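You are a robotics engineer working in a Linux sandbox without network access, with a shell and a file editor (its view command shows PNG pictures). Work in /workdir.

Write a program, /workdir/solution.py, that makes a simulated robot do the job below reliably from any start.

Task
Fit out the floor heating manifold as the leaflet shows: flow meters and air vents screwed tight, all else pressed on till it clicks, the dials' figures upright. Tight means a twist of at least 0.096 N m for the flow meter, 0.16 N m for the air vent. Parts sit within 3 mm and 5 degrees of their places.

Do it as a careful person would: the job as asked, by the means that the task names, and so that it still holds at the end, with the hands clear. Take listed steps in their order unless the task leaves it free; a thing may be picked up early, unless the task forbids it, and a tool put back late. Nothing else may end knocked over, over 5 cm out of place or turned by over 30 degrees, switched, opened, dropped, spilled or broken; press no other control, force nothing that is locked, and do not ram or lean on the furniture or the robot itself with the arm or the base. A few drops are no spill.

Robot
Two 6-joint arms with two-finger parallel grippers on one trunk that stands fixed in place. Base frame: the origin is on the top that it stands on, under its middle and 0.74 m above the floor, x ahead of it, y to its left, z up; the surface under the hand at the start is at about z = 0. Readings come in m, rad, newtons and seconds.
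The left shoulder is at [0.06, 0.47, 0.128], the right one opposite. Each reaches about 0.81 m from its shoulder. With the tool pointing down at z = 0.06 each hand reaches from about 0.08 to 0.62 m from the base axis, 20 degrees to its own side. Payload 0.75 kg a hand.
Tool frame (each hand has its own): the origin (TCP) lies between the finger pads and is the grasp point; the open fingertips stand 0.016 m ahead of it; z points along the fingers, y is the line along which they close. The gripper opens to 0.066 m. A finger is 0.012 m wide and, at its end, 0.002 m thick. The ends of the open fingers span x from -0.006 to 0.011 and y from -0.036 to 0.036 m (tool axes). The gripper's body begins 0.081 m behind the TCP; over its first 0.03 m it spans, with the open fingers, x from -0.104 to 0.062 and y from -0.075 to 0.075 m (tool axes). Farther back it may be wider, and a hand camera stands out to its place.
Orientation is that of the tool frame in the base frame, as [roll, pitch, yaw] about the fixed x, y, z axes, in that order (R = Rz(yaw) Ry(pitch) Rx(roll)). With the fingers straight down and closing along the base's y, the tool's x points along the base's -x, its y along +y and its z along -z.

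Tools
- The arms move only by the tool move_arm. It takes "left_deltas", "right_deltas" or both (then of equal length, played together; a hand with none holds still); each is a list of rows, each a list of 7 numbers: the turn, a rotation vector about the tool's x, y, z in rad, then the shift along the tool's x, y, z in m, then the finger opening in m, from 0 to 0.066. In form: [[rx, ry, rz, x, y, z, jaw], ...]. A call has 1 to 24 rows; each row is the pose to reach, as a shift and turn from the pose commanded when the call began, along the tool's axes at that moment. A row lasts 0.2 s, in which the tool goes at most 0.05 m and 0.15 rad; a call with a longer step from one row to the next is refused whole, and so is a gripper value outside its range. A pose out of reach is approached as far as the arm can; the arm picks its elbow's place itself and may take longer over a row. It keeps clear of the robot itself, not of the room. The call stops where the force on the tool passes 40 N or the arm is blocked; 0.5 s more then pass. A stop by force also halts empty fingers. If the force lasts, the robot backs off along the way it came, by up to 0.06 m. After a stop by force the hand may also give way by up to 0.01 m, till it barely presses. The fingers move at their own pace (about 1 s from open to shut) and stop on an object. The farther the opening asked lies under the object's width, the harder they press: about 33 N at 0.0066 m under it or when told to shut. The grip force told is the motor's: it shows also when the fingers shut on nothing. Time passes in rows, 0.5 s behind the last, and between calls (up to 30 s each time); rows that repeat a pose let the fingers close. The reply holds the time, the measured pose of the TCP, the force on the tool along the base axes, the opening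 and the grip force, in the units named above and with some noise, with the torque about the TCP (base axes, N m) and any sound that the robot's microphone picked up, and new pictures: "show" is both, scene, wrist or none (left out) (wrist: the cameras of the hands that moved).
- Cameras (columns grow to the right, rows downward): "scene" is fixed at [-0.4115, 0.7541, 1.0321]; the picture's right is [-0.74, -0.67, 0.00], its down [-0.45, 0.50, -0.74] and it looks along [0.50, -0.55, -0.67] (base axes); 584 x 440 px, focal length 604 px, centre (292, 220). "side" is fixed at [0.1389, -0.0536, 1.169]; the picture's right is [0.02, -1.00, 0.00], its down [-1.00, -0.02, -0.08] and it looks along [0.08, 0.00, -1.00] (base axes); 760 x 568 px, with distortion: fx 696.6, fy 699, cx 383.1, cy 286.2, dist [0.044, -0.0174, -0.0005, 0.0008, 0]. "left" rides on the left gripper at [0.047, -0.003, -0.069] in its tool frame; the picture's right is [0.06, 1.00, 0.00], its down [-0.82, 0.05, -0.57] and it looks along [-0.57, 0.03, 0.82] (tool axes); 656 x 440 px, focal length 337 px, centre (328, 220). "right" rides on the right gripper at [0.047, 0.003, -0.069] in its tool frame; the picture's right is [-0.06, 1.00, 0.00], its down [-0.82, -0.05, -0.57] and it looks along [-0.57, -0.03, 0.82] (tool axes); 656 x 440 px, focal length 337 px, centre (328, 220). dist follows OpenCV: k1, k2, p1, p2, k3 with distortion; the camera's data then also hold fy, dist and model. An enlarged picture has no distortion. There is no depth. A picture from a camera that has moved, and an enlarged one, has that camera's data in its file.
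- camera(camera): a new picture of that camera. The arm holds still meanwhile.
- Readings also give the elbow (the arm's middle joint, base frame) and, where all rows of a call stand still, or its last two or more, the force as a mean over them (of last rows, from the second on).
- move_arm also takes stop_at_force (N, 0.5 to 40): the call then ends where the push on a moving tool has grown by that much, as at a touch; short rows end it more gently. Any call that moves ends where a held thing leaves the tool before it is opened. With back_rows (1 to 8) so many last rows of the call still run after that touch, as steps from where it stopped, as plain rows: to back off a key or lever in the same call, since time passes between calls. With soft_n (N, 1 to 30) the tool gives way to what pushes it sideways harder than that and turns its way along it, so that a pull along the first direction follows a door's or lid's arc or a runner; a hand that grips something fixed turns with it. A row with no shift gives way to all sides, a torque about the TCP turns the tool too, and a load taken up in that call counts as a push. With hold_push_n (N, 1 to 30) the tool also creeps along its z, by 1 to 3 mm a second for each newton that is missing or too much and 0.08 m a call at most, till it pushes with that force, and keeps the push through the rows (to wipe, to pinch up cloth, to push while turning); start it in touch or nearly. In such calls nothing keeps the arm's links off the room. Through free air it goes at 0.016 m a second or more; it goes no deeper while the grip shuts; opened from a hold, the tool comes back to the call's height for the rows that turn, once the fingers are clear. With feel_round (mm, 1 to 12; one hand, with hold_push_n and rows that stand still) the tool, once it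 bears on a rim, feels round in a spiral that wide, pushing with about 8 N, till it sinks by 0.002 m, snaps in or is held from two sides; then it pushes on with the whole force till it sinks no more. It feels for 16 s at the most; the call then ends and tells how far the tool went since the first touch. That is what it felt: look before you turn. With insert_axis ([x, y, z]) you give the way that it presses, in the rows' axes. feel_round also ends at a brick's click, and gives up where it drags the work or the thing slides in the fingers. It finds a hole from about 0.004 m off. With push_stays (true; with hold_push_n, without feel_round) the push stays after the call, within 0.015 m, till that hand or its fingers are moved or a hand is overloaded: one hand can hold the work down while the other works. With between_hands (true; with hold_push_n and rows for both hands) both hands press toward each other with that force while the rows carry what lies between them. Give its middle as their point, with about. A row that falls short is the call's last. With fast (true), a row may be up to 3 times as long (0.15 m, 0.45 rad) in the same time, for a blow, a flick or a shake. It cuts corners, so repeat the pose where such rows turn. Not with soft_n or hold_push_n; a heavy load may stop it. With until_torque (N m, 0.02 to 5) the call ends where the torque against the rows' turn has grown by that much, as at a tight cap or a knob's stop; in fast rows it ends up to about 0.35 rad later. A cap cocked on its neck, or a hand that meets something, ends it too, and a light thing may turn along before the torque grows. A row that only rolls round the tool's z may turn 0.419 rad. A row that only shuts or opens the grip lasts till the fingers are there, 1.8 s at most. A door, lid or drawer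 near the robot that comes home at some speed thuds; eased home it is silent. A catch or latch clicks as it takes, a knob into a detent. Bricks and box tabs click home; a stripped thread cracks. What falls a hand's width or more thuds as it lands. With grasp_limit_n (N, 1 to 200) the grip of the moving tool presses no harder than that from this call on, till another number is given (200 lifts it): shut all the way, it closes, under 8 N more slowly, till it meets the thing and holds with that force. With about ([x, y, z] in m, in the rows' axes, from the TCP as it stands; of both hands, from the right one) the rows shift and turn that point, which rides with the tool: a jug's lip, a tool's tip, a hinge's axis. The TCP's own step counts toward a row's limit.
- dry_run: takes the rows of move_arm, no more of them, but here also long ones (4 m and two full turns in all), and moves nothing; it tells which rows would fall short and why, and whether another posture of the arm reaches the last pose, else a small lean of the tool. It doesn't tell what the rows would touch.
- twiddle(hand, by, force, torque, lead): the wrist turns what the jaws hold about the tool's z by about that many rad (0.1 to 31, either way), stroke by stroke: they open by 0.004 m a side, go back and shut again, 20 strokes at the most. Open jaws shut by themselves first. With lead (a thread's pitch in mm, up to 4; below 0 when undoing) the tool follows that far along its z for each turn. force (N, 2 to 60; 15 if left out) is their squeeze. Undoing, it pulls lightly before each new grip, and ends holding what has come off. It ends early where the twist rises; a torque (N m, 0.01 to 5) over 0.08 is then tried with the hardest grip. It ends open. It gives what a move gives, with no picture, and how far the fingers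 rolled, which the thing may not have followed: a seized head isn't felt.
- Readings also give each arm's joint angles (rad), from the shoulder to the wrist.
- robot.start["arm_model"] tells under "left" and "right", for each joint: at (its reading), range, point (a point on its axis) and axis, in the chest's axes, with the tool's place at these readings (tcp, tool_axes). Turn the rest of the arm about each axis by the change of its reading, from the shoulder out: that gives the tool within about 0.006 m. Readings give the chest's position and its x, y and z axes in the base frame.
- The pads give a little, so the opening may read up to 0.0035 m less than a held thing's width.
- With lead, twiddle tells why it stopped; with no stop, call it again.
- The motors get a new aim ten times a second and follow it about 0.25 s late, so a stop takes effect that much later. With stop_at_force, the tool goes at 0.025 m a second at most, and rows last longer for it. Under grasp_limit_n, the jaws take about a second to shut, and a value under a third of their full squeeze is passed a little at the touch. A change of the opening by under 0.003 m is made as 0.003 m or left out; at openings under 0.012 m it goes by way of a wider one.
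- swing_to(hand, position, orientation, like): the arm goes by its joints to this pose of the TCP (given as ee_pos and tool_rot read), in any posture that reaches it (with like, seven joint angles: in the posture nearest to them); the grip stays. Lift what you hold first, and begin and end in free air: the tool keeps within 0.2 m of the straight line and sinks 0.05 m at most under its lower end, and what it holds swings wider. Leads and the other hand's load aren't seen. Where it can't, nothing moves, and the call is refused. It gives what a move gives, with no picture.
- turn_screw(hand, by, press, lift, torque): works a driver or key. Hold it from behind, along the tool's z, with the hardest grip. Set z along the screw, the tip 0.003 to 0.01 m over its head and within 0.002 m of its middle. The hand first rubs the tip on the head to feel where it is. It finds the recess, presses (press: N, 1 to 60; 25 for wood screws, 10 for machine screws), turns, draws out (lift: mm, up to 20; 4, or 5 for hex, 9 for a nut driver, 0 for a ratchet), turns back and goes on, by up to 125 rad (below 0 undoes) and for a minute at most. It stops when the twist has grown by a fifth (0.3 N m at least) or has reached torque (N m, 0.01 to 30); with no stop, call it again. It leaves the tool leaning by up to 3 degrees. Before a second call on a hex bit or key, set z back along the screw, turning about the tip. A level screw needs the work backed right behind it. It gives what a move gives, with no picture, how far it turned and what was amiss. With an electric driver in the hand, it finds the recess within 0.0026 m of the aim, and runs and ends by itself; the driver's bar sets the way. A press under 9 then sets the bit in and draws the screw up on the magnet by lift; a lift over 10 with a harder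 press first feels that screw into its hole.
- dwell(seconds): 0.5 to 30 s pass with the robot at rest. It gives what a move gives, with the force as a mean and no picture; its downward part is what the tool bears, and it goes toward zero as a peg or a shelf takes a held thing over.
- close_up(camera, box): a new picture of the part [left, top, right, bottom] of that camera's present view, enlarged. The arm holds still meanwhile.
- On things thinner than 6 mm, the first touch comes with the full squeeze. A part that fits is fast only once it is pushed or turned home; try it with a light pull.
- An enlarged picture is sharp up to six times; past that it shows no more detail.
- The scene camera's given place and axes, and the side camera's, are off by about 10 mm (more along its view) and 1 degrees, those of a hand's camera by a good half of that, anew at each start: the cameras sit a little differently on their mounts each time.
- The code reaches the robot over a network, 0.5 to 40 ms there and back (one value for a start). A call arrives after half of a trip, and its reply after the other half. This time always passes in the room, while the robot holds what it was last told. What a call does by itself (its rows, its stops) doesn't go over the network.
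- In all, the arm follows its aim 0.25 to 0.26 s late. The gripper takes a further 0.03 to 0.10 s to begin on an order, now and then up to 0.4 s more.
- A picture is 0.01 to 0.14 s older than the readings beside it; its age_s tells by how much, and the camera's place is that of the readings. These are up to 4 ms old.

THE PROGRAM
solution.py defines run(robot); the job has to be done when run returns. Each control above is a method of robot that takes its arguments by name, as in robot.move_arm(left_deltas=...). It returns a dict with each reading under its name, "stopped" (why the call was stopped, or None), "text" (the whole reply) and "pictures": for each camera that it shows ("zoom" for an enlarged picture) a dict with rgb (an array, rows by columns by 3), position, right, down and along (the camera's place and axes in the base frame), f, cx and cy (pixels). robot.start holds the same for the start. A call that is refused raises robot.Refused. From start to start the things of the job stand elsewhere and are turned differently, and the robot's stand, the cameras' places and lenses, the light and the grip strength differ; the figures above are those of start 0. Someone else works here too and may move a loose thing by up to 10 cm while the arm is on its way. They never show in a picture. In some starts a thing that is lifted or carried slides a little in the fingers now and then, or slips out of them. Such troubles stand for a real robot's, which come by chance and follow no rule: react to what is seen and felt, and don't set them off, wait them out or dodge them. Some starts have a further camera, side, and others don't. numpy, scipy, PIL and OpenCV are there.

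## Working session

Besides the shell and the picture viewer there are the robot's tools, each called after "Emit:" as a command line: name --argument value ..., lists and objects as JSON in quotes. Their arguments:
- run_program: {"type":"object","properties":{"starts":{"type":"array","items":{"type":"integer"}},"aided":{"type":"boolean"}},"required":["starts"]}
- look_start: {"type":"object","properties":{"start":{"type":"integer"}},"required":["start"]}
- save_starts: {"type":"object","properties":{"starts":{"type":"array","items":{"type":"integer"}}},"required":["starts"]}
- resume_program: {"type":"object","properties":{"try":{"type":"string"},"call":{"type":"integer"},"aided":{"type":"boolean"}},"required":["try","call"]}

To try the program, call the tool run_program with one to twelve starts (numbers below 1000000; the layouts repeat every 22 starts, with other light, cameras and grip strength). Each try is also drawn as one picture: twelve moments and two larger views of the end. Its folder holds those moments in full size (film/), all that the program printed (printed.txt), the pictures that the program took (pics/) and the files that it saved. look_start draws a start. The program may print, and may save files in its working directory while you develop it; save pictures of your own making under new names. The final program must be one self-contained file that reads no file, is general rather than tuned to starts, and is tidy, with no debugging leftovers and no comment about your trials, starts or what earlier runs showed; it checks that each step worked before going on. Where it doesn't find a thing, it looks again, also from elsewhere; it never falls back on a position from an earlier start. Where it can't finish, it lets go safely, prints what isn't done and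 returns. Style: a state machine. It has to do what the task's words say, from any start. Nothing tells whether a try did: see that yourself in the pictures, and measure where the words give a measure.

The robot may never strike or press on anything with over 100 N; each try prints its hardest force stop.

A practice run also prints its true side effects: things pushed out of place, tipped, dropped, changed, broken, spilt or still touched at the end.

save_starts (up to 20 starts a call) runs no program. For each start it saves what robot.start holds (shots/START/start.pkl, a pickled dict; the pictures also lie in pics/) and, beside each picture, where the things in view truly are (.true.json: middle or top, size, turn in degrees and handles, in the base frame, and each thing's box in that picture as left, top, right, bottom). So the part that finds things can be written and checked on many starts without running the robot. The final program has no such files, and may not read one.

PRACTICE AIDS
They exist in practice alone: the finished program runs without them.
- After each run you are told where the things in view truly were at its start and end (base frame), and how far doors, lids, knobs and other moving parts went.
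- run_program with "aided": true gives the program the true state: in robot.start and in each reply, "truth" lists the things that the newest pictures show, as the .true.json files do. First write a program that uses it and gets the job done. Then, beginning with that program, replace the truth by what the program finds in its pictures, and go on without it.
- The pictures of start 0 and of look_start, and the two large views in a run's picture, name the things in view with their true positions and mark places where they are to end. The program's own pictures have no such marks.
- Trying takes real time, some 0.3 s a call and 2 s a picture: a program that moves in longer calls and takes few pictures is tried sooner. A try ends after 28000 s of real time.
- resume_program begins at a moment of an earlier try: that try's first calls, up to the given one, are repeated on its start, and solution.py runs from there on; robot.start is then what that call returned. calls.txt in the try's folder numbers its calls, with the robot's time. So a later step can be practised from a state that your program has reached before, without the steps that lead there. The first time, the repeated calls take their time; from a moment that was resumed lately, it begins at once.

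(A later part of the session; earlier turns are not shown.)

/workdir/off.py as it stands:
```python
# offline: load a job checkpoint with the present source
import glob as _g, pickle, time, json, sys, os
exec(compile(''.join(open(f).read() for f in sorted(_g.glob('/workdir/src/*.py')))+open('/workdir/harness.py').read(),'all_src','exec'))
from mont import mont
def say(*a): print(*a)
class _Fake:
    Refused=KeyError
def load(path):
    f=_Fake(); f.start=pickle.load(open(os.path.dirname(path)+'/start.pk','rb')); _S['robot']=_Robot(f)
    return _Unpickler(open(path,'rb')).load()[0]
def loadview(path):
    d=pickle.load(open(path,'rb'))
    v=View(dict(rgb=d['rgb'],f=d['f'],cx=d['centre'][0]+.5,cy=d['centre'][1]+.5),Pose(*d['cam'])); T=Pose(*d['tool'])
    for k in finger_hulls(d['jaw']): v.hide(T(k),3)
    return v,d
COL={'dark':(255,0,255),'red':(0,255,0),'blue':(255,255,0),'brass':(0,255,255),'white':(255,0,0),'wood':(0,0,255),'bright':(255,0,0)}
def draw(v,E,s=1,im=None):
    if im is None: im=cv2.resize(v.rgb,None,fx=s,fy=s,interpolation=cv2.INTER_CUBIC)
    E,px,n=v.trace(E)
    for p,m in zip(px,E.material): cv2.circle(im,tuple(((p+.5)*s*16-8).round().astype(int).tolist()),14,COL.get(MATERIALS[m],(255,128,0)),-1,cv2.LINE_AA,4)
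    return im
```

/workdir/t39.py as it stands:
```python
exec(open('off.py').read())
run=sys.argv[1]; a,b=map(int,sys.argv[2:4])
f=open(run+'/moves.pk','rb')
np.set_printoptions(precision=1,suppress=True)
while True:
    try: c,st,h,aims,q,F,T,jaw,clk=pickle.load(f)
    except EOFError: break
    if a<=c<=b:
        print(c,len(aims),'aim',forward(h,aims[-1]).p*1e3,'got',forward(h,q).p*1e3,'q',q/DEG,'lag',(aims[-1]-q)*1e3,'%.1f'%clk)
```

Emit:
run_program --starts '[0,8,20,21,7,17,4,6,19,10,2,3]' --aided true

```text
start 0: the program ran to its end; ended at 189 s after 138 calls; force stops 0; side effects: none; picture: runs/028_start0/film.png
truly, at the start (base frame, m): flow meter middle [0.203, 0.189, 0.011], turned 111.0 degrees; locking collar middle [0.432, -0.198, 0.008], turned -36.0 degrees; adapter ring middle [0.2, -0.521, 0.006], turned 142.0 degrees; valve actuator middle [0.314, -0.332, 0.026], turned -107.0 degrees; flow meter middle [0.39, 0.144, 0.011], turned 7.0 degrees; locking collar middle [0.022, -0.325, 0.008], turned 106.0 degrees; adapter ring middle [0.473, -0.265, 0.006], turned -71.0 degrees; valve actuator middle [0.088, -0.099, 0.026], turned -144.0 degrees; flow meter middle [0.126, 0.033, 0.011], turned 94.0 degrees; locking collar middle [0.114, -0.199, 0.008], turned -94.0 degrees; adapter ring middle [0.236, -0.414, 0.006], turned -52.0 degrees; valve actuator middle [0.514, -0.378, 0.026], turned -165.0 degrees; flow meter middle [0.397, 0.083, 0.011], turned -25.0 degrees; locking collar middle [0.301, -0.264, 0.008], turned 27.0 degrees; adapter ring middle [0.159, -0.309, 0.006], turned -172.0 degrees; valve actuator middle [0.345, -0.5, 0.026], turned -139.0 degrees
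truly, at the end (base frame, m): flow meter middle [0.203, 0.189, 0.011], turned 111.0 degrees; locking collar middle [0.432, -0.198, 0.008], turned -36.0 degrees; adapter ring middle [0.2, -0.521, 0.006], turned 142.0 degrees; valve actuator middle [0.314, -0.332, 0.026], turned -107.0 degrees; flow meter middle [0.39, 0.144, 0.011], turned 7.0 degrees; locking collar middle [0.022, -0.325, 0.008], turned 106.0 degrees; adapter ring middle [0.473, -0.265, 0.006], turned -71.0 degrees; valve actuator middle [0.045, -0.104, 0.026], turned -142.0 degrees; flow meter middle [0.126, 0.033, 0.011], turned 94.0 degrees; locking collar middle [0.114, -0.199, 0.008], turned -94.0 degrees; adapter ring middle [0.236, -0.414, 0.006], turned -52.0 degrees; valve actuator middle [0.514, -0.378, 0.026], turned -165.0 degrees; flow meter middle [0.397, 0.083, 0.011], turned -25.0 degrees; locking collar middle [0.301, -0.264, 0.008], turned 27.0 degrees; adapter ring middle [0.159, -0.309, 0.006], turned -172.0 degrees; valve actuator middle [0.345, -0.5, 0.026], turned -139.0 degrees
The manifold is fitted out.

start 8: the program ran to its end; ended at 173 s after 147 calls; force stops 0; side effects: flow meter3 is still touched; picture: runs/028_start8/film.png
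truly, at the start (base frame, m): flow meter middle [0.238, 0.311, 0.011], turned 151.0 degrees; locking collar middle [0.114, -0.184, 0.008], turned -118.0 degrees; adapter ring middle [0.185, -0.155, 0.006], turned 154.0 degrees; valve actuator middle [0.146, -0.337, 0.026], turned -67.0 degrees; flow meter middle [0.41, 0.203, 0.011], turned 66.0 degrees; locking collar middle [0.337, -0.435, 0.008], turned 175.0 degrees; adapter ring middle [0.155, 0.047, 0.006], turned -176.0 degrees; valve actuator middle [0.439, -0.435, 0.026], turned 141.0 degrees; flow meter middle [0.256, -0.016, 0.02], turned -153.0 degrees; locking collar middle [0.549, -0.089, 0.008], turned 109.0 degrees; adapter ring middle [0.326, -0.37, 0.006], turned 19.0 degrees; valve actuator middle [0.537, -0.24, 0.026], turned -180.0 degrees; flow meter middle [0.544, 0.359, 0.011], turned 16.0 degrees; locking collar middle [0.305, -0.289, 0.008], turned 35.0 degrees; adapter ring middle [0.192, -0.233, 0.006], turned 155.0 degrees; valve actuator middle [0.452, -0.322, 0.026], turned -47.0 degrees
truly, at the end (base frame, m): flow meter middle [0.238, 0.311, 0.011], turned 151.0 degrees; locking collar middle [0.114, -0.184, 0.008], turned -118.0 degrees; adapter ring middle [0.185, -0.155, 0.006], turned 154.0 degrees; valve actuator middle [0.146, -0.337, 0.026], turned -67.0 degrees; flow meter middle [0.41, 0.203, 0.011], turned 66.0 degrees; locking collar middle [0.337, -0.435, 0.008], turned 175.0 degrees; adapter ring middle [0.155, 0.047, 0.006], turned -176.0 degrees; valve actuator middle [0.439, -0.435, 0.026], turned 141.0 degrees; flow meter middle [0.415, 0.005, 0.137], turned 167.0 degrees; locking collar middle [0.549, -0.089, 0.008], turned 109.0 degrees; adapter ring middle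 [0.326, -0.37, 0.006], turned 19.0 degrees; valve actuator middle [0.537, -0.24, 0.026], turned -180.0 degrees; flow meter middle [0.544, 0.359, 0.011], turned 16.0 degrees; locking collar middle [0.305, -0.289, 0.008], turned 35.0 degrees; adapter ring middle [0.192, -0.233, 0.006], turned 155.0 degrees; valve actuator middle [0.452, -0.322, 0.026], turned -47.0 degrees

start 20: the program ran to its end; ended at 151 s after 115 calls; force stops 0; side effects: none; picture: runs/028_start20/film.png
truly, at the start (base frame, m): flow meter middle [0.23, 0.039, 0.011], turned -176.0 degrees; locking collar middle [0.205, -0.494, 0.008], turned 36.0 degrees; adapter ring middle [0.197, -0.592, 0.006], turned 114.0 degrees; valve actuator middle [0.187, -0.295, 0.026], turned -159.0 degrees; flow meter middle [0.182, 0.108, 0.011], turned 120.0 degrees; locking collar middle [0.318, -0.59, 0.008], turned -112.0 degrees; adapter ring middle [0.595, -0.476, 0.006], turned 101.0 degrees; valve actuator middle [0.423, -0.447, 0.026], turned -83.0 degrees; flow meter middle [0.432, 0.104, 0.011], turned 83.0 degrees; locking collar middle [0.463, -0.552, 0.008], turned 81.0 degrees; adapter ring middle [0.299, -0.495, 0.006], turned 64.0 degrees; valve actuator middle [0.515, -0.348, 0.026], turned -141.0 degrees; flow meter middle [0.549, 0.045, 0.011], turned -67.0 degrees; locking collar middle [0.197, -0.112, 0.008], turned -141.0 degrees; adapter ring middle [0.53, -0.208, 0.006], turned -28.0 degrees; valve actuator middle [0.436, -0.659, 0.026], turned 88.0 degrees
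truly, at the end (base frame, m): flow meter middle [0.23, 0.039, 0.011], turned -176.0 degrees; locking collar middle [0.205, -0.494, 0.008], turned 36.0 degrees; adapter ring middle [0.197, -0.592, 0.006], turned 114.0 degrees; valve actuator middle [0.187, -0.295, 0.026], turned -159.0 degrees; flow meter middle [0.415, -0.095, 0.134], turned 176.0 degrees; locking collar middle [0.318, -0.59, 0.008], turned -112.0 degrees; adapter ring middle [0.595, -0.476, 0.006], turned 101.0 degrees; valve actuator middle [0.423, -0.447, 0.026], turned -83.0 degrees; flow meter middle [0.133, 0.021, 0.011], turned -88.0 degrees; locking collar middle [0.463, -0.552, 0.008], turned 81.0 degrees; adapter ring middle [0.299, -0.495, 0.006], turned 64.0 degrees; valve actuator middle [0.515, -0.348, 0.026], turned -141.0 degrees; flow meter middle [0.549, 0.045, 0.011], turned -67.0 degrees; locking collar middle [0.197, -0.112, 0.008], turned -141.0 degrees; adapter ring middle [0.53, -0.208, 0.006], turned -28.0 degrees; valve actuator middle [0.436, -0.659, 0.026], turned 88.0 degrees
The manifold is fitted out.

start 21: the program ran to its end; ended at 306 s after 239 calls; force stops 0; side effects: none; picture: runs/028_start21/film.png
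truly, at the start (base frame, m): flow meter middle [0.454, 0.098, 0.011], turned 168.0 degrees; locking collar middle [0.344, -0.463, 0.008], turned 0.0 degrees; adapter ring middle [0.108, -0.297, 0.006], turned -180.0 degrees; valve actuator middle [0.384, -0.396, 0.026], turned 171.0 degrees; flow meter middle [0.243, 0.298, 0.011], turned -4.0 degrees; locking collar middle [0.384, -0.564, 0.008], turned 89.0 degrees; adapter ring middle [0.219, -0.387, 0.006], turned 71.0 degrees; valve actuator middle [0.62, -0.51, 0.026], turned -55.0 degrees; flow meter middle [0.338, 0.283, 0.011], turned -176.0 degrees; locking collar middle [0.292, -0.384, 0.008], turned -74.0 degrees; adapter ring middle [0.203, -0.136, 0.006], turned -89.0 degrees; valve actuator middle [0.231, -0.534, 0.026], turned 151.0 degrees; flow meter middle [0.236, 0.148, 0.011], turned 135.0 degrees; locking collar middle [0.51, -0.117, 0.008], turned 106.0 degrees; adapter ring middle [0.463, -0.433, 0.006], turned -58.0 degrees; valve actuator middle [0.59, -0.401, 0.026], turned -116.0 degrees
truly, at the end (base frame, m): flow meter middle [0.107, 0.072, 0.011], turned 83.0 degrees; locking collar middle [0.344, -0.463, 0.008], turned 0.0 degrees; adapter ring middle [0.108, -0.297, 0.006], turned -180.0 degrees; valve actuator middle [0.384, -0.396, 0.026], turned 171.0 degrees; flow meter middle [0.415, -0.095, 0.134], turned 165.0 degrees; locking collar middle [0.384, -0.564, 0.008], turned 89.0 degrees; adapter ring middle [0.219, -0.387, 0.006], turned 71.0 degrees; valve actuator middle [0.62, -0.51, 0.026], turned -55.0 degrees; flow meter middle [0.338, 0.283, 0.011], turned -176.0 degrees; locking collar middle [0.292, -0.384, 0.008], turned -74.0 degrees; adapter ring middle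 [0.203, -0.136, 0.006], turned -89.0 degrees; valve actuator middle [0.231, -0.534, 0.026], turned 151.0 degrees; flow meter middle [0.236, 0.148, 0.011], turned 135.0 degrees; locking collar middle [0.51, -0.117, 0.008], turned 106.0 degrees; adapter ring middle [0.463, -0.433, 0.006], turned -58.0 degrees; valve actuator middle [0.59, -0.401, 0.026], turned -116.0 degrees
The manifold is fitted out.

start 7: the program ran to its end; ended at 161 s after 117 calls; force stops 0; side effects: none; picture: runs/028_start7/film.png
truly, at the start (base frame, m): flow meter middle [0.228, -0.087, 0.011], turned -130.0 degrees; locking collar middle [0.214, -0.153, 0.008], turned -24.0 degrees; adapter ring middle [0.622, -0.378, 0.006], turned -105.0 degrees; valve actuator middle [0.532, -0.297, 0.026], turned 72.0 degrees; flow meter middle [0.541, 0.084, 0.011], turned 41.0 degrees; locking collar middle [0.473, -0.424, 0.008], turned -32.0 degrees; adapter ring middle [0.569, -0.539, 0.006], turned 166.0 degrees; valve actuator middle [0.372, -0.391, 0.026], turned -31.0 degrees; flow meter middle [0.399, 0.301, 0.011], turned 151.0 degrees; locking collar middle [0.505, -0.171, 0.008], turned -58.0 degrees; adapter ring middle [0.204, -0.465, 0.006], turned 69.0 degrees; valve actuator middle [0.294, -0.405, 0.026], turned 79.0 degrees; flow meter middle [0.235, 0.149, 0.011], turned 125.0 degrees; locking collar middle [0.223, -0.213, 0.008], turned 7.0 degrees; adapter ring middle [0.472, -0.52, 0.006], turned 178.0 degrees; valve actuator middle [0.354, -0.559, 0.026], turned -58.0 degrees
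truly, at the end (base frame, m): flow meter middle [0.228, -0.087, 0.011], turned -130.0 degrees; locking collar middle [0.214, -0.153, 0.008], turned -24.0 degrees; adapter ring middle [0.622, -0.378, 0.006], turned -105.0 degrees; valve actuator middle [0.532, -0.297, 0.026], turned 72.0 degrees; flow meter middle [0.541, 0.084, 0.011], turned 41.0 degrees; locking collar middle [0.473, -0.424, 0.008], turned -32.0 degrees; adapter ring middle [0.569, -0.539, 0.006], turned 166.0 degrees; valve actuator middle [0.372, -0.391, 0.026], turned -31.0 degrees; flow meter middle [0.399, 0.301, 0.011], turned 151.0 degrees; locking collar middle [0.505, -0.171, 0.008], turned -58.0 degrees; adapter ring middle [0.204, -0.465, 0.006], turned 69.0 degrees; valve actuator middle [0.294, -0.405, 0.026], turned 79.0 degrees; flow meter middle [0.235, 0.149, 0.011], turned 125.0 degrees; locking collar middle [0.223, -0.213, 0.008], turned 7.0 degrees; adapter ring middle [0.472, -0.52, 0.006], turned 178.0 degrees; valve actuator middle [0.354, -0.559, 0.026], turned -58.0 degrees
The manifold is fitted out.

start 17: the program ran to its end; ended at 133 s after 92 calls; force stops 0; side effects: none; picture: runs/028_start17/film.png
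truly, at the start (base frame, m): flow meter middle [0.28, 0.248, 0.011], turned 53.0 degrees; locking collar middle [0.503, -0.021, 0.008], turned 42.0 degrees; adapter ring middle [0.22, -0.259, 0.006], turned -98.0 degrees; valve actuator middle [0.194, -0.437, 0.026], turned 41.0 degrees; flow meter middle [0.459, 0.208, 0.011], turned -76.0 degrees; locking collar middle [0.472, -0.154, 0.008], turned -53.0 degrees; adapter ring middle [0.513, -0.373, 0.006], turned 66.0 degrees; valve actuator middle [0.125, -0.298, 0.026], turned -152.0 degrees; flow meter middle [0.496, 0.321, 0.011], turned 51.0 degrees; locking collar middle [0.425, -0.265, 0.008], turned 96.0 degrees; adapter ring middle [0.138, 0.012, 0.006], turned -98.0 degrees; valve actuator middle [0.352, -0.342, 0.026], turned 52.0 degrees; flow meter middle [0.2, 0.408, 0.011], turned 52.0 degrees; locking collar middle [0.147, -0.188, 0.008], turned -165.0 degrees; adapter ring middle [0.375, -0.421, 0.006], turned 100.0 degrees; valve actuator middle [0.442, -0.4, 0.026], turned 148.0 degrees
truly, at the end (base frame, m): flow meter middle [0.365, 0.055, 0.134], turned 35.0 degrees; locking collar middle [0.503, -0.021, 0.008], turned 42.0 degrees; adapter ring middle [0.22, -0.259, 0.006], turned -98.0 degrees; valve actuator middle [0.194, -0.437, 0.026], turned 41.0 degrees; flow meter middle [0.459, 0.208, 0.011], turned -76.0 degrees; locking collar middle [0.472, -0.154, 0.008], turned -53.0 degrees; adapter ring middle [0.513, -0.373, 0.006], turned 66.0 degrees; valve actuator middle [0.125, -0.298, 0.026], turned -152.0 degrees; flow meter middle [0.496, 0.321, 0.011], turned 51.0 degrees; locking collar middle [0.425, -0.265, 0.008], turned 96.0 degrees; adapter ring middle [0.138,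 0.012, 0.006], turned -98.0 degrees; valve actuator middle [0.352, -0.342, 0.026], turned 52.0 degrees; flow meter middle [0.2, 0.408, 0.011], turned 52.0 degrees; locking collar middle [0.147, -0.188, 0.008], turned -165.0 degrees; adapter ring middle [0.375, -0.421, 0.006], turned 100.0 degrees; valve actuator middle [0.442, -0.4, 0.026], turned 148.0 degrees
The manifold is fitted out.

start 4: the program ran to its end; ended at 167 s after 147 calls; force stops 1, the hardest at 46 N; side effects: flow meter2 is still touched; picture: runs/028_start4/film.png
truly, at the start (base frame, m): flow meter middle [0.008, 0.325, 0.011], turned -150.0 degrees; locking collar middle [0.207, -0.458, 0.008], turned 112.0 degrees; adapter ring middle [0.162, -0.191, 0.006], turned -75.0 degrees; valve actuator middle [0.35, -0.322, 0.026], turned -63.0 degrees; flow meter middle [0.191, 0.018, 0.011], turned 177.0 degrees; locking collar middle [0.46, 0.03, 0.008], turned 19.0 degrees; adapter ring middle [0.12, 0.041, 0.006], turned 177.0 degrees; valve actuator middle [0.333, -0.443, 0.026], turned 174.0 degrees; flow meter middle [0.384, 0.238, 0.011], turned -90.0 degrees; locking collar middle [0.41, -0.235, 0.008], turned -85.0 degrees; adapter ring middle [0.494, -0.192, 0.006], turned 160.0 degrees; valve actuator middle [0.652, -0.28, 0.026], turned -14.0 degrees; flow meter middle [0.451, 0.142, 0.011], turned 29.0 degrees; locking collar middle [0.468, -0.086, 0.008], turned 84.0 degrees; adapter ring middle [0.029, -0.169, 0.006], turned 37.0 degrees; valve actuator middle [0.609, -0.374, 0.026], turned 18.0 degrees
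truly, at the end (base frame, m): flow meter middle [0.008, 0.325, 0.011], turned -150.0 degrees; locking collar middle [0.207, -0.458, 0.008], turned 112.0 degrees; adapter ring middle [0.162, -0.191, 0.006], turned -75.0 degrees; valve actuator middle [0.35, -0.322, 0.026], turned -63.0 degrees; flow meter middle [0.365, 0.055, 0.14], turned -144.0 degrees; locking collar middle [0.46, 0.03, 0.008], turned 19.0 degrees; adapter ring middle [0.12, 0.041, 0.006], turned 177.0 degrees; valve actuator middle [0.333, -0.443, 0.026], turned 174.0 degrees; flow meter middle [0.384, 0.238, 0.011], turned -90.0 degrees; locking collar middle [0.41, -0.235, 0.008], turned -85.0 degrees; adapter ring middle [0.494, -0.192, 0.006], turned 160.0 degrees; valve actuator middle [0.652, -0.28, 0.026], turned -14.0 degrees; flow meter middle [0.451, 0.142, 0.011], turned 29.0 degrees; locking collar middle [0.468, -0.086, 0.008], turned 84.0 degrees; adapter ring middle [0.029, -0.169, 0.006], turned 37.0 degrees; valve actuator middle [0.609, -0.374, 0.026], turned 18.0 degrees

start 6: the program ran to its end; ended at 180 s after 151 calls; force stops 0; side effects: none; picture: runs/028_start6/film.png
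truly, at the start (base frame, m): flow meter middle [0.198, 0.059, 0.011], turned -73.0 degrees; locking collar middle [0.196, -0.082, 0.008], turned -175.0 degrees; adapter ring middle [0.514, -0.287, 0.006], turned -108.0 degrees; valve actuator middle [0.314, -0.457, 0.026], turned 151.0 degrees; flow meter middle [0.28, 0.091, 0.011], turned -132.0 degrees; locking collar middle [0.239, -0.486, 0.008], turned -177.0 degrees; adapter ring middle [0.138, -0.24, 0.006], turned -70.0 degrees; valve actuator middle [0.41, -0.52, 0.026], turned 173.0 degrees; flow meter middle [0.502, -0.152, 0.011], turned 7.0 degrees; locking collar middle [0.479, -0.578, 0.008], turned 178.0 degrees; adapter ring middle [0.507, -0.35, 0.006], turned -32.0 degrees; valve actuator middle [0.188, -0.567, 0.026], turned 81.0 degrees; flow meter middle [0.527, 0.244, 0.011], turned 57.0 degrees; locking collar middle [0.592, -0.426, 0.008], turned -6.0 degrees; adapter ring middle [0.207, -0.375, 0.006], turned 25.0 degrees; valve actuator middle [0.408, -0.404, 0.026], turned 147.0 degrees
truly, at the end (base frame, m): flow meter middle [0.198, 0.059, 0.011], turned -73.0 degrees; locking collar middle [0.196, -0.082, 0.008], turned -175.0 degrees; adapter ring middle [0.514, -0.287, 0.006], turned -108.0 degrees; valve actuator middle [0.314, -0.457, 0.026], turned 151.0 degrees; flow meter middle [0.28, 0.091, 0.011], turned -132.0 degrees; locking collar middle [0.239, -0.486, 0.008], turned -177.0 degrees; adapter ring middle [0.138, -0.24, 0.006], turned -70.0 degrees; valve actuator middle [0.41, -0.52, 0.026], turned 173.0 degrees; flow meter middle [0.502, -0.152, 0.011], turned 7.0 degrees; locking collar middle [0.479, -0.578, 0.008], turned 178.0 degrees; adapter ring middle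 [0.507, -0.35, 0.006], turned -32.0 degrees; valve actuator middle [0.188, -0.567, 0.026], turned 81.0 degrees; flow meter middle [0.527, 0.244, 0.011], turned 57.0 degrees; locking collar middle [0.592, -0.426, 0.008], turned -6.0 degrees; adapter ring middle [0.207, -0.375, 0.006], turned 25.0 degrees; valve actuator middle [0.408, -0.404, 0.026], turned 147.0 degrees
The manifold is fitted out.

start 19: the program ran to its end; ended at 166 s after 130 calls; force stops 0; side effects: none; picture: runs/028_start19/film.png
truly, at the start (base frame, m): flow meter middle [0.205, 0.263, 0.011], turned 117.0 degrees; locking collar middle [0.669, -0.466, 0.008], turned -156.0 degrees; adapter ring middle [0.121, -0.225, 0.006], turned -60.0 degrees; valve actuator middle [0.298, -0.523, 0.026], turned -6.0 degrees; flow meter middle [0.189, 0.14, 0.011], turned 75.0 degrees; locking collar middle [0.518, -0.21, 0.008], turned -156.0 degrees; adapter ring middle [0.349, -0.35, 0.006], turned -60.0 degrees; valve actuator middle [0.479, -0.406, 0.026], turned 99.0 degrees; flow meter middle [0.271, 0.276, 0.011], turned 13.0 degrees; locking collar middle [0.572, -0.402, 0.008], turned 169.0 degrees; adapter ring middle [0.241, -0.587, 0.006], turned 28.0 degrees; valve actuator middle [0.645, -0.392, 0.026], turned 134.0 degrees; flow meter middle [0.194, 0.091, 0.011], turned -180.0 degrees; locking collar middle [0.524, -0.117, 0.008], turned 89.0 degrees; adapter ring middle [0.515, -0.272, 0.006], turned 23.0 degrees; valve actuator middle [0.392, -0.57, 0.026], turned -176.0 degrees
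truly, at the end (base frame, m): flow meter middle [0.205, 0.263, 0.011], turned 117.0 degrees; locking collar middle [0.669, -0.466, 0.008], turned -156.0 degrees; adapter ring middle [0.121, -0.225, 0.006], turned -60.0 degrees; valve actuator middle [0.298, -0.523, 0.026], turned -6.0 degrees; flow meter middle [0.189, 0.14, 0.011], turned 75.0 degrees; locking collar middle [0.518, -0.21, 0.008], turned -156.0 degrees; adapter ring middle [0.349, -0.35, 0.006], turned -60.0 degrees; valve actuator middle [0.479, -0.406, 0.026], turned 99.0 degrees; flow meter middle [0.271, 0.276, 0.011], turned 13.0 degrees; locking collar middle [0.572, -0.402, 0.008], turned 169.0 degrees; adapter ring middle [0.241, -0.587, 0.006], turned 28.0 degrees; valve actuator middle [0.645, -0.392, 0.026], turned 134.0 degrees; flow meter middle [0.194, 0.091, 0.011], turned -180.0 degrees; locking collar middle [0.524, -0.117, 0.008], turned 89.0 degrees; adapter ring middle [0.515, -0.272, 0.006], turned 23.0 degrees; valve actuator middle [0.392, -0.57, 0.026], turned -176.0 degrees
The manifold is fitted out.

start 10: the program ran to its end; ended at 325 s after 246 calls; force stops 0; side effects: none; picture: runs/028_start10/film.png
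truly, at the start (base frame, m): flow meter middle [0.166, -0.031, 0.011], turned 95.0 degrees; locking collar middle [0.24, -0.124, 0.008], turned -43.0 degrees; adapter ring middle [0.108, -0.284, 0.006], turned -54.0 degrees; valve actuator middle [0.397, -0.479, 0.026], turned -145.0 degrees; flow meter middle [0.535, -0.035, 0.011], turned 17.0 degrees; locking collar middle [0.215, -0.009, 0.008], turned -165.0 degrees; adapter ring middle [0.277, -0.639, 0.006], turned 70.0 degrees; valve actuator middle [0.365, -0.613, 0.026], turned -157.0 degrees; flow meter middle [0.351, 0.275, 0.011], turned 107.0 degrees; locking collar middle [0.514, -0.169, 0.008], turned -96.0 degrees; adapter ring middle [0.309, -0.402, 0.006], turned 113.0 degrees; valve actuator middle [0.51, -0.419, 0.026], turned 133.0 degrees; flow meter middle [0.398, 0.301, 0.011], turned 52.0 degrees; locking collar middle [0.467, -0.344, 0.008], turned -70.0 degrees; adapter ring middle [0.47, -0.56, 0.006], turned -134.0 degrees; valve actuator middle [0.678, -0.497, 0.026], turned 107.0 degrees
truly, at the end (base frame, m): flow meter middle [0.166, -0.031, 0.011], turned 95.0 degrees; locking collar middle [0.24, -0.124, 0.008], turned -43.0 degrees; adapter ring middle [0.108, -0.284, 0.006], turned -54.0 degrees; valve actuator middle [0.397, -0.479, 0.026], turned -145.0 degrees; flow meter middle [0.535, -0.035, 0.011], turned 17.0 degrees; locking collar middle [0.215, -0.009, 0.008], turned -165.0 degrees; adapter ring middle [0.277, -0.639, 0.006], turned 70.0 degrees; valve actuator middle [0.365, -0.613, 0.026], turned -157.0 degrees; flow meter middle [0.351, 0.275, 0.011], turned 107.0 degrees; locking collar middle [0.514, -0.169, 0.008], turned -96.0 degrees; adapter ring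 middle [0.309, -0.402, 0.006], turned 113.0 degrees; valve actuator middle [0.51, -0.419, 0.026], turned 133.0 degrees; flow meter middle [0.398, 0.301, 0.011], turned 52.0 degrees; locking collar middle [0.467, -0.344, 0.008], turned -70.0 degrees; adapter ring middle [0.47, -0.56, 0.006], turned -134.0 degrees; valve actuator middle [0.678, -0.497, 0.026], turned 107.0 degrees
The manifold is fitted out.

start 2: the program ran to its end; ended at 248 s after 248 calls; force stops 0; side effects: none; picture: runs/028_start2/film.png
truly, at the start (base frame, m): flow meter middle [0.232, -0.095, 0.011], turned -168.0 degrees; locking collar middle [0.661, -0.338, 0.008], turned -58.0 degrees; adapter ring middle [0.433, -0.395, 0.006], turned -165.0 degrees; valve actuator middle [0.342, -0.375, 0.026], turned -8.0 degrees; flow meter middle [0.315, 0.272, 0.011], turned 7.0 degrees; locking collar middle [0.492, -0.35, 0.008], turned 171.0 degrees; adapter ring middle [0.257, -0.539, 0.006], turned 29.0 degrees; valve actuator middle [0.177, -0.195, 0.026], turned -150.0 degrees; flow meter middle [0.539, 0.158, 0.011], turned 64.0 degrees; locking collar middle [0.414, -0.468, 0.008], turned 91.0 degrees; adapter ring middle [0.194, -0.337, 0.006], turned -41.0 degrees; valve actuator middle [0.638, -0.409, 0.026], turned 178.0 degrees; flow meter middle [0.51, -0.134, 0.011], turned 76.0 degrees; locking collar middle [0.434, -0.582, 0.008], turned 14.0 degrees; adapter ring middle [0.514, -0.242, 0.006], turned 161.0 degrees; valve actuator middle [0.56, -0.466, 0.026], turned 53.0 degrees
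truly, at the end (base frame, m): flow meter middle [0.232, -0.095, 0.011], turned -168.0 degrees; locking collar middle [0.661, -0.338, 0.008], turned -58.0 degrees; adapter ring middle [0.433, -0.395, 0.006], turned -165.0 degrees; valve actuator middle [0.342, -0.375, 0.026], turned -8.0 degrees; flow meter middle [0.315, 0.272, 0.011], turned 7.0 degrees; locking collar middle [0.492, -0.35, 0.008], turned 171.0 degrees; adapter ring middle [0.257, -0.539, 0.006], turned 29.0 degrees; valve actuator middle [0.177, -0.195, 0.026], turned -150.0 degrees; flow meter middle [0.539, 0.158, 0.011], turned 64.0 degrees; locking collar middle [0.414, -0.468, 0.008], turned 91.0 degrees; adapter ring middle [0.194, -0.337, 0.006], turned -41.0 degrees; valve actuator middle [0.638, -0.409, 0.026], turned 178.0 degrees; flow meter middle [0.51, -0.134, 0.011], turned 76.0 degrees; locking collar middle [0.434, -0.582, 0.008], turned 14.0 degrees; adapter ring middle [0.514, -0.242, 0.006], turned 161.0 degrees; valve actuator middle [0.56, -0.466, 0.026], turned 53.0 degrees
The manifold is fitted out.

start 3: the program ran to its end; ended at 186 s after 145 calls; force stops 0; side effects: none; picture: runs/028_start3/film.png
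truly, at the start (base frame, m): flow meter middle [0.44, 0.086, 0.011], turned -13.0 degrees; locking collar middle [0.302, -0.321, 0.008], turned -170.0 degrees; adapter ring middle [0.462, -0.11, 0.006], turned 163.0 degrees; valve actuator middle [0.117, -0.164, 0.026], turned -53.0 degrees; flow meter middle [0.53, 0.269, 0.011], turned -70.0 degrees; locking collar middle [0.259, -0.423, 0.008], turned -54.0 degrees; adapter ring middle [0.1, -0.285, 0.006], turned 122.0 degrees; valve actuator middle [0.321, -0.241, 0.026], turned -123.0 degrees; flow meter middle [0.183, 0.09, 0.011], turned 145.0 degrees; locking collar middle [0.393, -0.286, 0.008], turned 81.0 degrees; adapter ring middle [0.232, -0.255, 0.006], turned 175.0 degrees; valve actuator middle [0.472, -0.318, 0.026], turned -67.0 degrees; flow meter middle [0.506, 0.155, 0.011], turned 97.0 degrees; locking collar middle [0.461, -0.178, 0.008], turned 91.0 degrees; adapter ring middle [0.521, -0.238, 0.006], turned -70.0 degrees; valve actuator middle [0.477, -0.455, 0.026], turned 76.0 degrees
truly, at the end (base frame, m): flow meter middle [0.44, 0.086, 0.011], turned -13.0 degrees; locking collar middle [0.302, -0.321, 0.008], turned -170.0 degrees; adapter ring middle [0.462, -0.11, 0.006], turned 163.0 degrees; valve actuator middle [0.117, -0.164, 0.026], turned -53.0 degrees; flow meter middle [0.53, 0.269, 0.011], turned -70.0 degrees; locking collar middle [0.259, -0.423, 0.008], turned -54.0 degrees; adapter ring middle [0.1, -0.285, 0.006], turned 122.0 degrees; valve actuator middle [0.321, -0.241, 0.026], turned -123.0 degrees; flow meter middle [0.183, 0.09, 0.011], turned 145.0 degrees; locking collar middle [0.393, -0.286, 0.008], turned 81.0 degrees; adapter ring middle [0.232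, -0.255, 0.006], turned 175.0 degrees; valve actuator middle [0.472, -0.318, 0.026], turned -67.0 degrees; flow meter middle [0.506, 0.155, 0.011], turned 97.0 degrees; locking collar middle [0.461, -0.178, 0.008], turned 91.0 degrees; adapter ring middle [0.521, -0.238, 0.006], turned -70.0 degrees; valve actuator middle [0.477, -0.455, 0.026], turned 76.0 degrees
The manifold is fitted out.
```

```bash
cd /workdir; cat > lg.sh <<'E'
#!/bin/bash
# brief log
grep -v "look [lr]\|turn [0-9]* twist\|scan missing\|strokes\| PLAN\| CARRY\| RELEASE\| APPROACH\| LOCATE" $1/dev.txt | cut -c1-${2:-170}
E
chmod +x lg.sh; for s in 8 4; do echo == $s; ./lg.sh runs/028_start$s; done
```

```text
== 8
36 #20   pick ('right', 'flow meter [-109.    5.   20.] tilt 64 d5.2', 'lean -72 w16 ', 'spin 0', 'score 1.2')
43 #23 GRASP 
46 #27       line z 34.2 [-1.4  0.8  2.6] F [-1.5 -2.6 14. ]
48 #30     held True 0.96/0.96 118 slid [0. 0. 0. 0. 0. 0.] mid [10.2  0.2 12.3] lean -71.6 -0.8 jaw 14.3
57 #33     held True 0.74/0.76 118 slid [0.2 0.  0.  0.  0.  0. ] mid [10.2  0.2 12.2] lean -71.5 -0.6 jaw 14.3
57 #33 INSERT flow meter 2
61 #39     held True 0.71/0.76 118 slid [ 0.3 -0.2  0.   0.2 -0.1  0. ] mid [10.2  0.1 12.1] lean -71.5 -0.6 jaw 14.3
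67 #45       sink off [-4.3 -2.5] rim +0.0 depth -1.5 at [-4.4 -1.9] F [-1.8 -2.4  7.1]
72 #51       sink off [ 0. -0.] rim +1.5 depth 4.6 at [-1.3  2.3] F [3.8 3.2 6.4]
75 #54 CHECK 
75 #55     seated flow meter 2 True 0.72 140 [ 0.7  0.9 -0.  -0.1 -0.3  7.6]
75 #55 SCREW flow meter 2
80 #59 !! Could not screw the part tight: the part is not in the grip.
80 #59 RECOVER 
83 #61 CHECK 
83 #62     seated flow meter 2 True 0.77 142 [-0.1  0.2  0.  -1.2 -1.8  9. ]
83 #62 SCREW flow meter 2
86 #66 !! Could not screw the part tight: the part is not in the grip.
86 #66 RECOVER 
89 #68 CHECK 
89 #69     seated flow meter 2 True 0.76 143 [ 0.2  0.1 -0.  -0.8 -1.5  9.6]
89 #69 SCREW flow meter 2
113 #90 !! Could not screw the part tight: the part is not in the grip.
113 #90 RECOVER 
116 #92 CHECK 
116 #93     seated flow meter 2 True 0.77 144 [-0.2  0.1  0.  -0.4 -1.4  8.6]
116 #93 SCREW flow meter 2
119 #97 !! Could not screw the part tight: the part is not in the grip.
119 #97 RECOVER 
122 #99 CHECK 
122 #100     seated flow meter 2 True 0.80 144 [-0.   0.  -0.  -0.  -1.5  8.4]
122 #100 SCREW flow meter 2
126 #104 !! Could not screw the part tight: the part is not in the grip.
126 #104 RECOVER 
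129 #106 CHECK 
129 #107     seated flow meter 2 True 0.79 142 [-0.7  0.1 -0.   0.1 -1.7  8.7]
129 #107 SCREW flow meter 2
167 #140 !! Could not screw the part tight: the part is not in the grip.
167 #140 RECOVER 
170 #142 CHECK 
170 #143     seated flow meter 2 True 0.79 144 [-0.1  0.1 -0.   0.2 -1.5  7. ]
170 #143 SCREW flow meter 2
173 #147 !! Could not screw the part tight: the part is not in the grip.
== 4
44 #22   pick ('left', 'flow meter [ 69. 207.  11.] tilt 96 d6.8', 'lean -0 w62 relay', 'spin 70', 'score 2.4')
47 #24   pick ('left', 'flow meter [ 70. 203.  11.] tilt 96 d1.0', 'lean -0 w62 relay', 'spin 260', 'score 1.3')
54 #26   pick ('left', 'flow meter [ 73. 201.  11.] tilt 96 d1.0', 'lean -0 w62 relay', 'spin 230', 'score -0.7')
57 #28 GRASP 
59 #31   pick ('right', 'flow meter [-124.  -12.   11.] tilt 96 d4.5', 'lean 40 w16 ', 'spin 180', 'score 3.5')
67 #34 GRASP 
72 #40       line z 18.5 [ 0.5 -0.2  0.5] F [-1.7 -3.4  1. ]
74 #43     held True 0.91/0.86 50 slid [-0.6  0.   0.2 -3.4 -5.4 -0.6] mid [-2.7 -0.7 17.2] lean 40.4 0.1 jaw 14.2
81 #46     held True 0.96/0.93 46 slid [-0.6 -0.6 -0.   0.2 -0.1  0.7] mid [-2.5 -0.8 17.4] lean 40.2 -0.0 jaw 14.2
81 #46 INSERT flow meter 2
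85 #52     held True 0.94/0.99 48 slid [ 0.7 -0.2  0.1  0.3  0.   5.4] mid [-2.6 -0.6 17.3] lean 40.2 -0.1 jaw 14.2
91 #59       sink off [ 3.9 -3.2] rim +0.0 depth 4.8 at [ 4.9 -3.4] F [1.2 1.  2.1]
99 #67       sink off [0. 0.] rim -4.8 depth 1.6 at [1.1 1.3] F [-2.4 -1.8  8.5]
107 #76       sink off [0.8 1. ] rim -4.8 depth 4.5 at [0.4 0.5] F [ -7.9 -12.   12.1]
110 #79 CHECK 
110 #80     seated flow meter 2 True 0.91 125 [ 0.   0.2 -0.   0.4  0.   4.9]
110 #80 SCREW flow meter 2
122 #89 !! Could not screw the part tight: the part is not in the grip.
122 #89 RECOVER 
124 #91 CHECK 
124 #92     seated flow meter 2 True 0.86 124 [-0.8 -1.5  0.  -7.7 -2.   2.9]
124 #92 SCREW flow meter 2
130 #100 !! Could not screw the part tight: the part is not in the grip.
130 #100 RECOVER 
132 #102 CHECK 
132 #103     seated flow meter 2 True 0.69 119 [-0.3 -2.9  0.  -6.9 -2.5  3.9]
132 #103 SCREW flow meter 2
139 #111 !! Could not screw the part tight: the part is not in the grip.
139 #111 RECOVER 
141 #113 CHECK 
141 #114     seated flow meter 2 True 0.52 120 [ 0.1 -4.2  0.  -5.7 -2.6  6. ]
141 #114 SCREW flow meter 2
145 #118       ! move_arm ['stopped in row 2 (left hand): the force on the tool passed its limit at 46 N (the readings are from after the stop); the commanded pose is now
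145 #118 !! Could not screw the part tight: stopped: stopped in row 2 (left hand): the force on the tool passed its limit at 46 N (the readings are from after the stop); 
145 #118 RECOVER 
146 #120 CHECK 
146 #121     seated flow meter 2 True 0.76 113 [-0.1 -2.5  0.  -6.5 -3.   3.1]
146 #121 SCREW flow meter 2
153 #130 !! Could not screw the part tight: the part is not in the grip.
153 #130 RECOVER 
156 #132 CHECK 
156 #133     seated flow meter 2 True 0.91 122 [-0.2 -1.3  0.  -2.9 -0.1  3.8]
156 #133 SCREW flow meter 2
161 #140 !! Could not screw the part tight: the part is not in the grip.
161 #140 RECOVER 
163 #142 CHECK 
163 #143     seated flow meter 2 True 0.88 128 [ 0.  -0.5  0.  -1.1  0.4  5. ]
163 #143 SCREW flow meter 2
167 #147 !! Could not screw the part tight: the part is not in the grip.
```

```bash
cd /workdir && cat t36.py | head -30; cat mont.py; ls runs/028_start8/*.jpg | tr '\n' ' '; echo; ls runs/028_start4/*.jpg | tr '\n' ' '; grep -v "look [lr]" runs/028_start8/dev.txt | sed -n 18,60p | cut -c1-200
```

```text
exec(open('off.py').read())
# crops: start:call:x,y
out=[]
for a in sys.argv[2:]:
    s,c,xy=a.split(':'); run='runs/%s_start%s'%(sys.argv[1],s)
    job=load(run+'/world.pk'); room=job.room
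    v,d=loadview(run+'/v%04d.pk'%int(c)); arm=room.arms[HANDS.index(d['hand'])]
    for a_,q in zip(room.arms,d['other']): a_.q=q
    room.loose=[]; parts=room.finder(arm,v).new_parts(KINDS)
    P=np.r_[[float(t) for t in xy.split(',')],15]*MM
    px=v.project(P); r=int(0.055*v.f/norm(P-v.camera.p)); S=4
    im=cv2.resize(v.rgb,None,fx=S,fy=S,interpolation=cv2.INTER_CUBIC)
    for p in parts: draw(v,p.kind.shape.edges(p.pose,v.camera.p,3*MM),S,im)
    im=np.pad(im,((600,600),(600,600),(0,0))); u,w=(px*S+600).astype(int)
    out.append(cv2.resize(im[w-r*S:w+r*S,u-r*S:u+r*S],(300,300),interpolation=cv2.INTER_AREA))
    print(a,[(_desc(p),'%.2f'%p.merit) for p in parts if norm(p.middle-P)<0.04])
mont(out,'v/a.png',6,1)
import sys,glob
from PIL import Image, ImageDraw
def mont(fs,out,cols=2,scale=1.0,label=True):
    ims=[f if isinstance(f,Image.Image) else (Image.open(f) if isinstance(f,str) else Image.fromarray(f)) for f in fs]
    w=max(i.width for i in ims); h=max(i.height for i in ims)
    w=int(w*scale); h=int(h*scale)
    W=Image.new('RGB',(w*min(cols,len(ims)),h*((len(ims)+cols-1)//cols)))
    for k,i in enumerate(ims):
        i=i.convert('RGB').resize((int(i.width*scale),int(i.height*scale)),Image.LANCZOS)
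        if label: ImageDraw.Draw(i).text((3,3),fs[k].split('/')[-1] if isinstance(fs[k],str) else str(k),fill=(255,255,0))
        W.paste(i,((k%cols)*w,(k//cols)*h))
    W.save(out)
if __name__=='__main__':
    mont(sys.argv[4:],sys.argv[1],int(sys.argv[2]),float(sys.argv[3]))
runs/028_start8/o0016_scan.jpg runs/028_start8/o0018_scan.jpg runs/028_start8/o0020_scan.jpg runs/028_start8/o0023_scan.jpg runs/028_start8/o0030_held.jpg runs/028_start8/o0033_held.jpg runs/028_start8/o0039_held.jpg runs/028_start8/o0055_seated.jpg runs/028_start8/o0062_seated.jpg runs/028_start8/o0069_seated.jpg runs/028_start8/o0093_seated.jpg runs/028_start8/o0100_seated.jpg runs/028_start8/o0107_seated.jpg runs/028_start8/o0143_seated.jpg 
runs/028_start4/o0018_scan.jpg runs/028_start4/o0020_scan.jpg runs/028_start4/o0022_scan.jpg runs/028_start4/o0024_scan.jpg runs/028_start4/o0026_scan.jpg runs/028_start4/o0028_scan.jpg runs/028_start4/o0034_scan.jpg runs/028_start4/o0043_held.jpg runs/028_start4/o0046_held.jpg runs/028_start4/o0052_held.jpg runs/028_start4/o0080_seated.jpg runs/028_start4/o0092_seated.jpg runs/028_start4/o0103_seated.jpg runs/028_start4/o0114_seated.jpg runs/028_start4/o0121_seated.jpg runs/028_start4/o0133_seated.jpg runs/028_start4/o0143_seated.jpg 57 #33     held True 0.74/0.76 118 slid [0.2 0.  0.  0.  0.  0. ] mid [10.2  0.2 12.2] lean -71.5 -0.6 jaw 14.3
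57 #33 INSERT flow meter 2
61 #39     held True 0.71/0.76 118 slid [ 0.3 -0.2  0.   0.2 -0.1  0. ] mid [10.2  0.1 12.1] lean -71.5 -0.6 jaw 14.3
67 #45       sink off [-4.3 -2.5] rim +0.0 depth -1.5 at [-4.4 -1.9] F [-1.8 -2.4  7.1]
72 #51       sink off [ 0. -0.] rim +1.5 depth 4.6 at [-1.3  2.3] F [3.8 3.2 6.4]
72 #51 RELEASE 
75 #54 CHECK 
75 #55     seated flow meter 2 True 0.72 140 [ 0.7  0.9 -0.  -0.1 -0.3  7.6]
75 #55 PLAN 
75 #55 SCREW flow meter 2
75 #55     strokes left lean -32 angle 120
75 #55     strokes right lean -22 angle 100
80 #59 !! Could not screw the part tight: the part is not in the grip.
80 #59 RECOVER 
83 #61 CHECK 
83 #62     seated flow meter 2 True 0.77 142 [-0.1  0.2  0.  -1.2 -1.8  9. ]
83 #62 PLAN 
83 #62 SCREW flow meter 2
83 #62     strokes left lean -32 angle 120
83 #62     strokes right lean -22 angle 100
86 #66 !! Could not screw the part tight: the part is not in the grip.
86 #66 RECOVER 
89 #68 CHECK 
89 #69     seated flow meter 2 True 0.76 143 [ 0.2  0.1 -0.  -0.8 -1.5  9.6]
89 #69 PLAN 
89 #69 SCREW flow meter 2
89 #69     strokes left lean -32 angle 120
89 #69     strokes right lean -22 angle 100
98 #77       turn 90 twist 0.04 z 154.6 jaw 14.5 F [-1.8 -4.  -0.5] T [-2. -7.  3.]
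98 #78       turn 10 twist 0.08 z 154.9 jaw 14.5 F [-3.3 -6.8  0.9] T [-11.  13.   5.]
107 #84       turn 90 twist 0.13 z 154.5 jaw 14.3 F [-1.3 -4.8  0. ] T [-5.  0. 12.]
108 #85       turn 10 twist 0.09 z 154.7 jaw 14.3 F [-4.1 -6.7  0.6] T [-16.  14.   4.]
113 #90 !! Could not screw the part tight: the part is not in the grip.
113 #90 RECOVER 
116 #92 CHECK 
116 #93     seated flow meter 2 True 0.77 144 [-0.2  0.1  0.  -0.4 -1.4  8.6]
116 #93 PLAN 
116 #93 SCREW flow meter 2
116 #93     strokes left lean -32 angle 120
116 #93     strokes right lean -22 angle 100
119 #97 !! Could not screw the part tight: the part is not in the grip.
119 #97 RECOVER 
122 #99 CHECK 
```

```bash
cd /workdir && python3 mont.py v/a.png 3 0.85 runs/028_start8/o0055_seated.jpg runs/028_start8/o0062_seated.jpg runs/028_start8/o0143_seated.jpg runs/028_start4/o0043_held.jpg runs/028_start4/o0052_held.jpg runs/028_start4/o0080_seated.jpg runs/028_start4/o0092_seated.jpg runs/028_start4/o0026_scan.jpg runs/028_start4/o0028_scan.jpg; python3 t39.py runs/028_start8 55 70;  grep "look [lr]" runs/028_start4/dev.txt | cut -c1-120
```

```text
56 11 aim [419.1 -10.8 201.6] got [416.9 -12.7 192.2] q [ 45.7  38.6  41.8  18.8  85.4 -55.7] lag [ -0.6 -10.1  -8.2   0.9 -12.5  -3.4] 78.0
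58 3 aim [415.6   6.9 152.9] got [414.9   6.1 148.8] q [ 47.3  41.1  45.5  18.3  79.  -55.6] lag [-0.6 -5.4 -1.2  2.4 -5.1  1. ] 79.2
59 1 aim [415.6   6.9 152.9] got [414.4   6.4 148.2] q [ 47.4  41.2  45.6  18.4  79.  -55.6] lag [-1.1 -6.  -2.5  1.  -4.5  1.2] 80.1
60 1 aim [415.6   6.9 152.9] got [414.5   6.7 148.2] q [ 47.4  41.2  45.6  18.4  78.9 -55.6] lag [-1.1 -6.2 -2.6 -0.  -2.9  1.4] 81.8
61 4 aim [416.6 -10.9 218.5] got [418.  -10.4 190.3] q [ 45.8  39.2  41.   18.6  85.4 -55.1] lag [  0.1 -37.  -19.8   3.    4.4   6. ] 83.2
63 1 aim [418.8 -10.6 206.4] got [418.  -10.7 194.7] q [ 45.8  39.2  40.3  18.6  86.  -55.1] lag [ -1.3 -13.4 -10.9   1.1  -1.    4.5] 84.1
65 3 aim [415.4   7.1 153. ] got [415.    6.2 148.3] q [ 47.3  41.1  45.7  18.4  78.8 -55.9] lag [-0.  -4.7 -4.9  2.  -1.1  0.5] 85.3
66 1 aim [415.4   7.1 153. ] got [414.3   6.6 147.5] q [ 47.3  41.1  45.8  18.6  78.8 -55.9] lag [-0.4 -5.7 -5.9 -0.7 -1.4  1.7] 86.2
67 1 aim [415.4   7.1 153. ] got [414.6   6.7 147.5] q [ 47.3  41.1  45.8  18.5  78.7 -55.9] lag [-0.5 -5.8 -5.8 -0.   0.   1.5] 87.5
68 4 aim [416.8 -10.9 217.9] got [418.6  -9.2 189.7] q [ 45.9  39.4  40.8  18.6  85.3 -55. ] lag [ -1.4 -41.9 -11.    4.8   3.6  -2.1] 88.8
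70 1 aim [415.9 -13.1 214.3] got [417.5 -10.2 191.5] q [ 45.8  39.3  40.6  18.7  85.8 -54.9] lag [ -2.3 -40.4   1.8   2.4   0.2  -2.3] 90.2
5 #5     look r 0.91 305 [  1.5   2.2   5.4 -30.4  82.    5.8]
9 #7     look r 0.83 602 [-0.3 -0.5  0.2  5.4 -3.6 -2.2]
12 #9     look r 0.80 264 [-0.1  0.1  0.  -0.8 -0.8 -0.5]
16 #12     look l 0.89 911 [ 0.1  3.3  1.2 -7.8 16.4 -9.3]
19 #14     look l free
21 #16     look l 0.88 395 [ 0.   0.3 -0.   0.2 -2.6 -1.2]
23 #18     look l 0.88 821 [-0.4 -0.5  0.   1.9 -1.8  1.2]
41 #20     look l 0.93 439 [ 0.1  0.5 -0.3 -2.8  0.3 -1.2]
44 #22     look l 0.84 336 [-0.6  0.8 -0.8 -2.6 -3.7  1.2]
47 #24     look l free
54 #26     look l free
57 #28     look l free
58 #30     look l free
67 #34     look r 0.71 186 [-0.6  0.4  0.8 -5.2 -2.4 -3.5]
68 #36     look r 0.65 126 [-0.  -0.1 -0.   0.4  0.   0.3]
74 #43     look r 0.67 108 [ 0.1  0.  -0.   0.4 -0.1 -0. ]
81 #46     look r 0.70 230 [-0.1  0.2  0.1 -0.5  0.2 -0.1]
85 #52     look r 0.75 207 [0.  0.1 0.  0.1 0.2 0.2]
110 #80     look r 0.80 338 [-0.   0.1  0.   0.1 -0.3  0. ]
116 #83     look l free
124 #92     look l free
125 #94     look l free
132 #103     look l free
134 #105     look l free
141 #114     look l free
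142 #116     look l free
146 #121     look l free
148 #124     look l free
156 #133     look l 0.51 485 [-1.   0.1  0.2 -5.8 -2.3 -2.5]
156 #135     look l 0.76 463 [ 0.2 -0.4 -0.1 -2.2 -0.1 -0.9]
163 #143     look l 0.83 481 [ 0.1 -0.3 -0.  -1.   0.1 -0. ]
164 #145     look l 0.84 454 [ 0.1 -0.2 -0.1 -0.6  0.2 -0.3]
```

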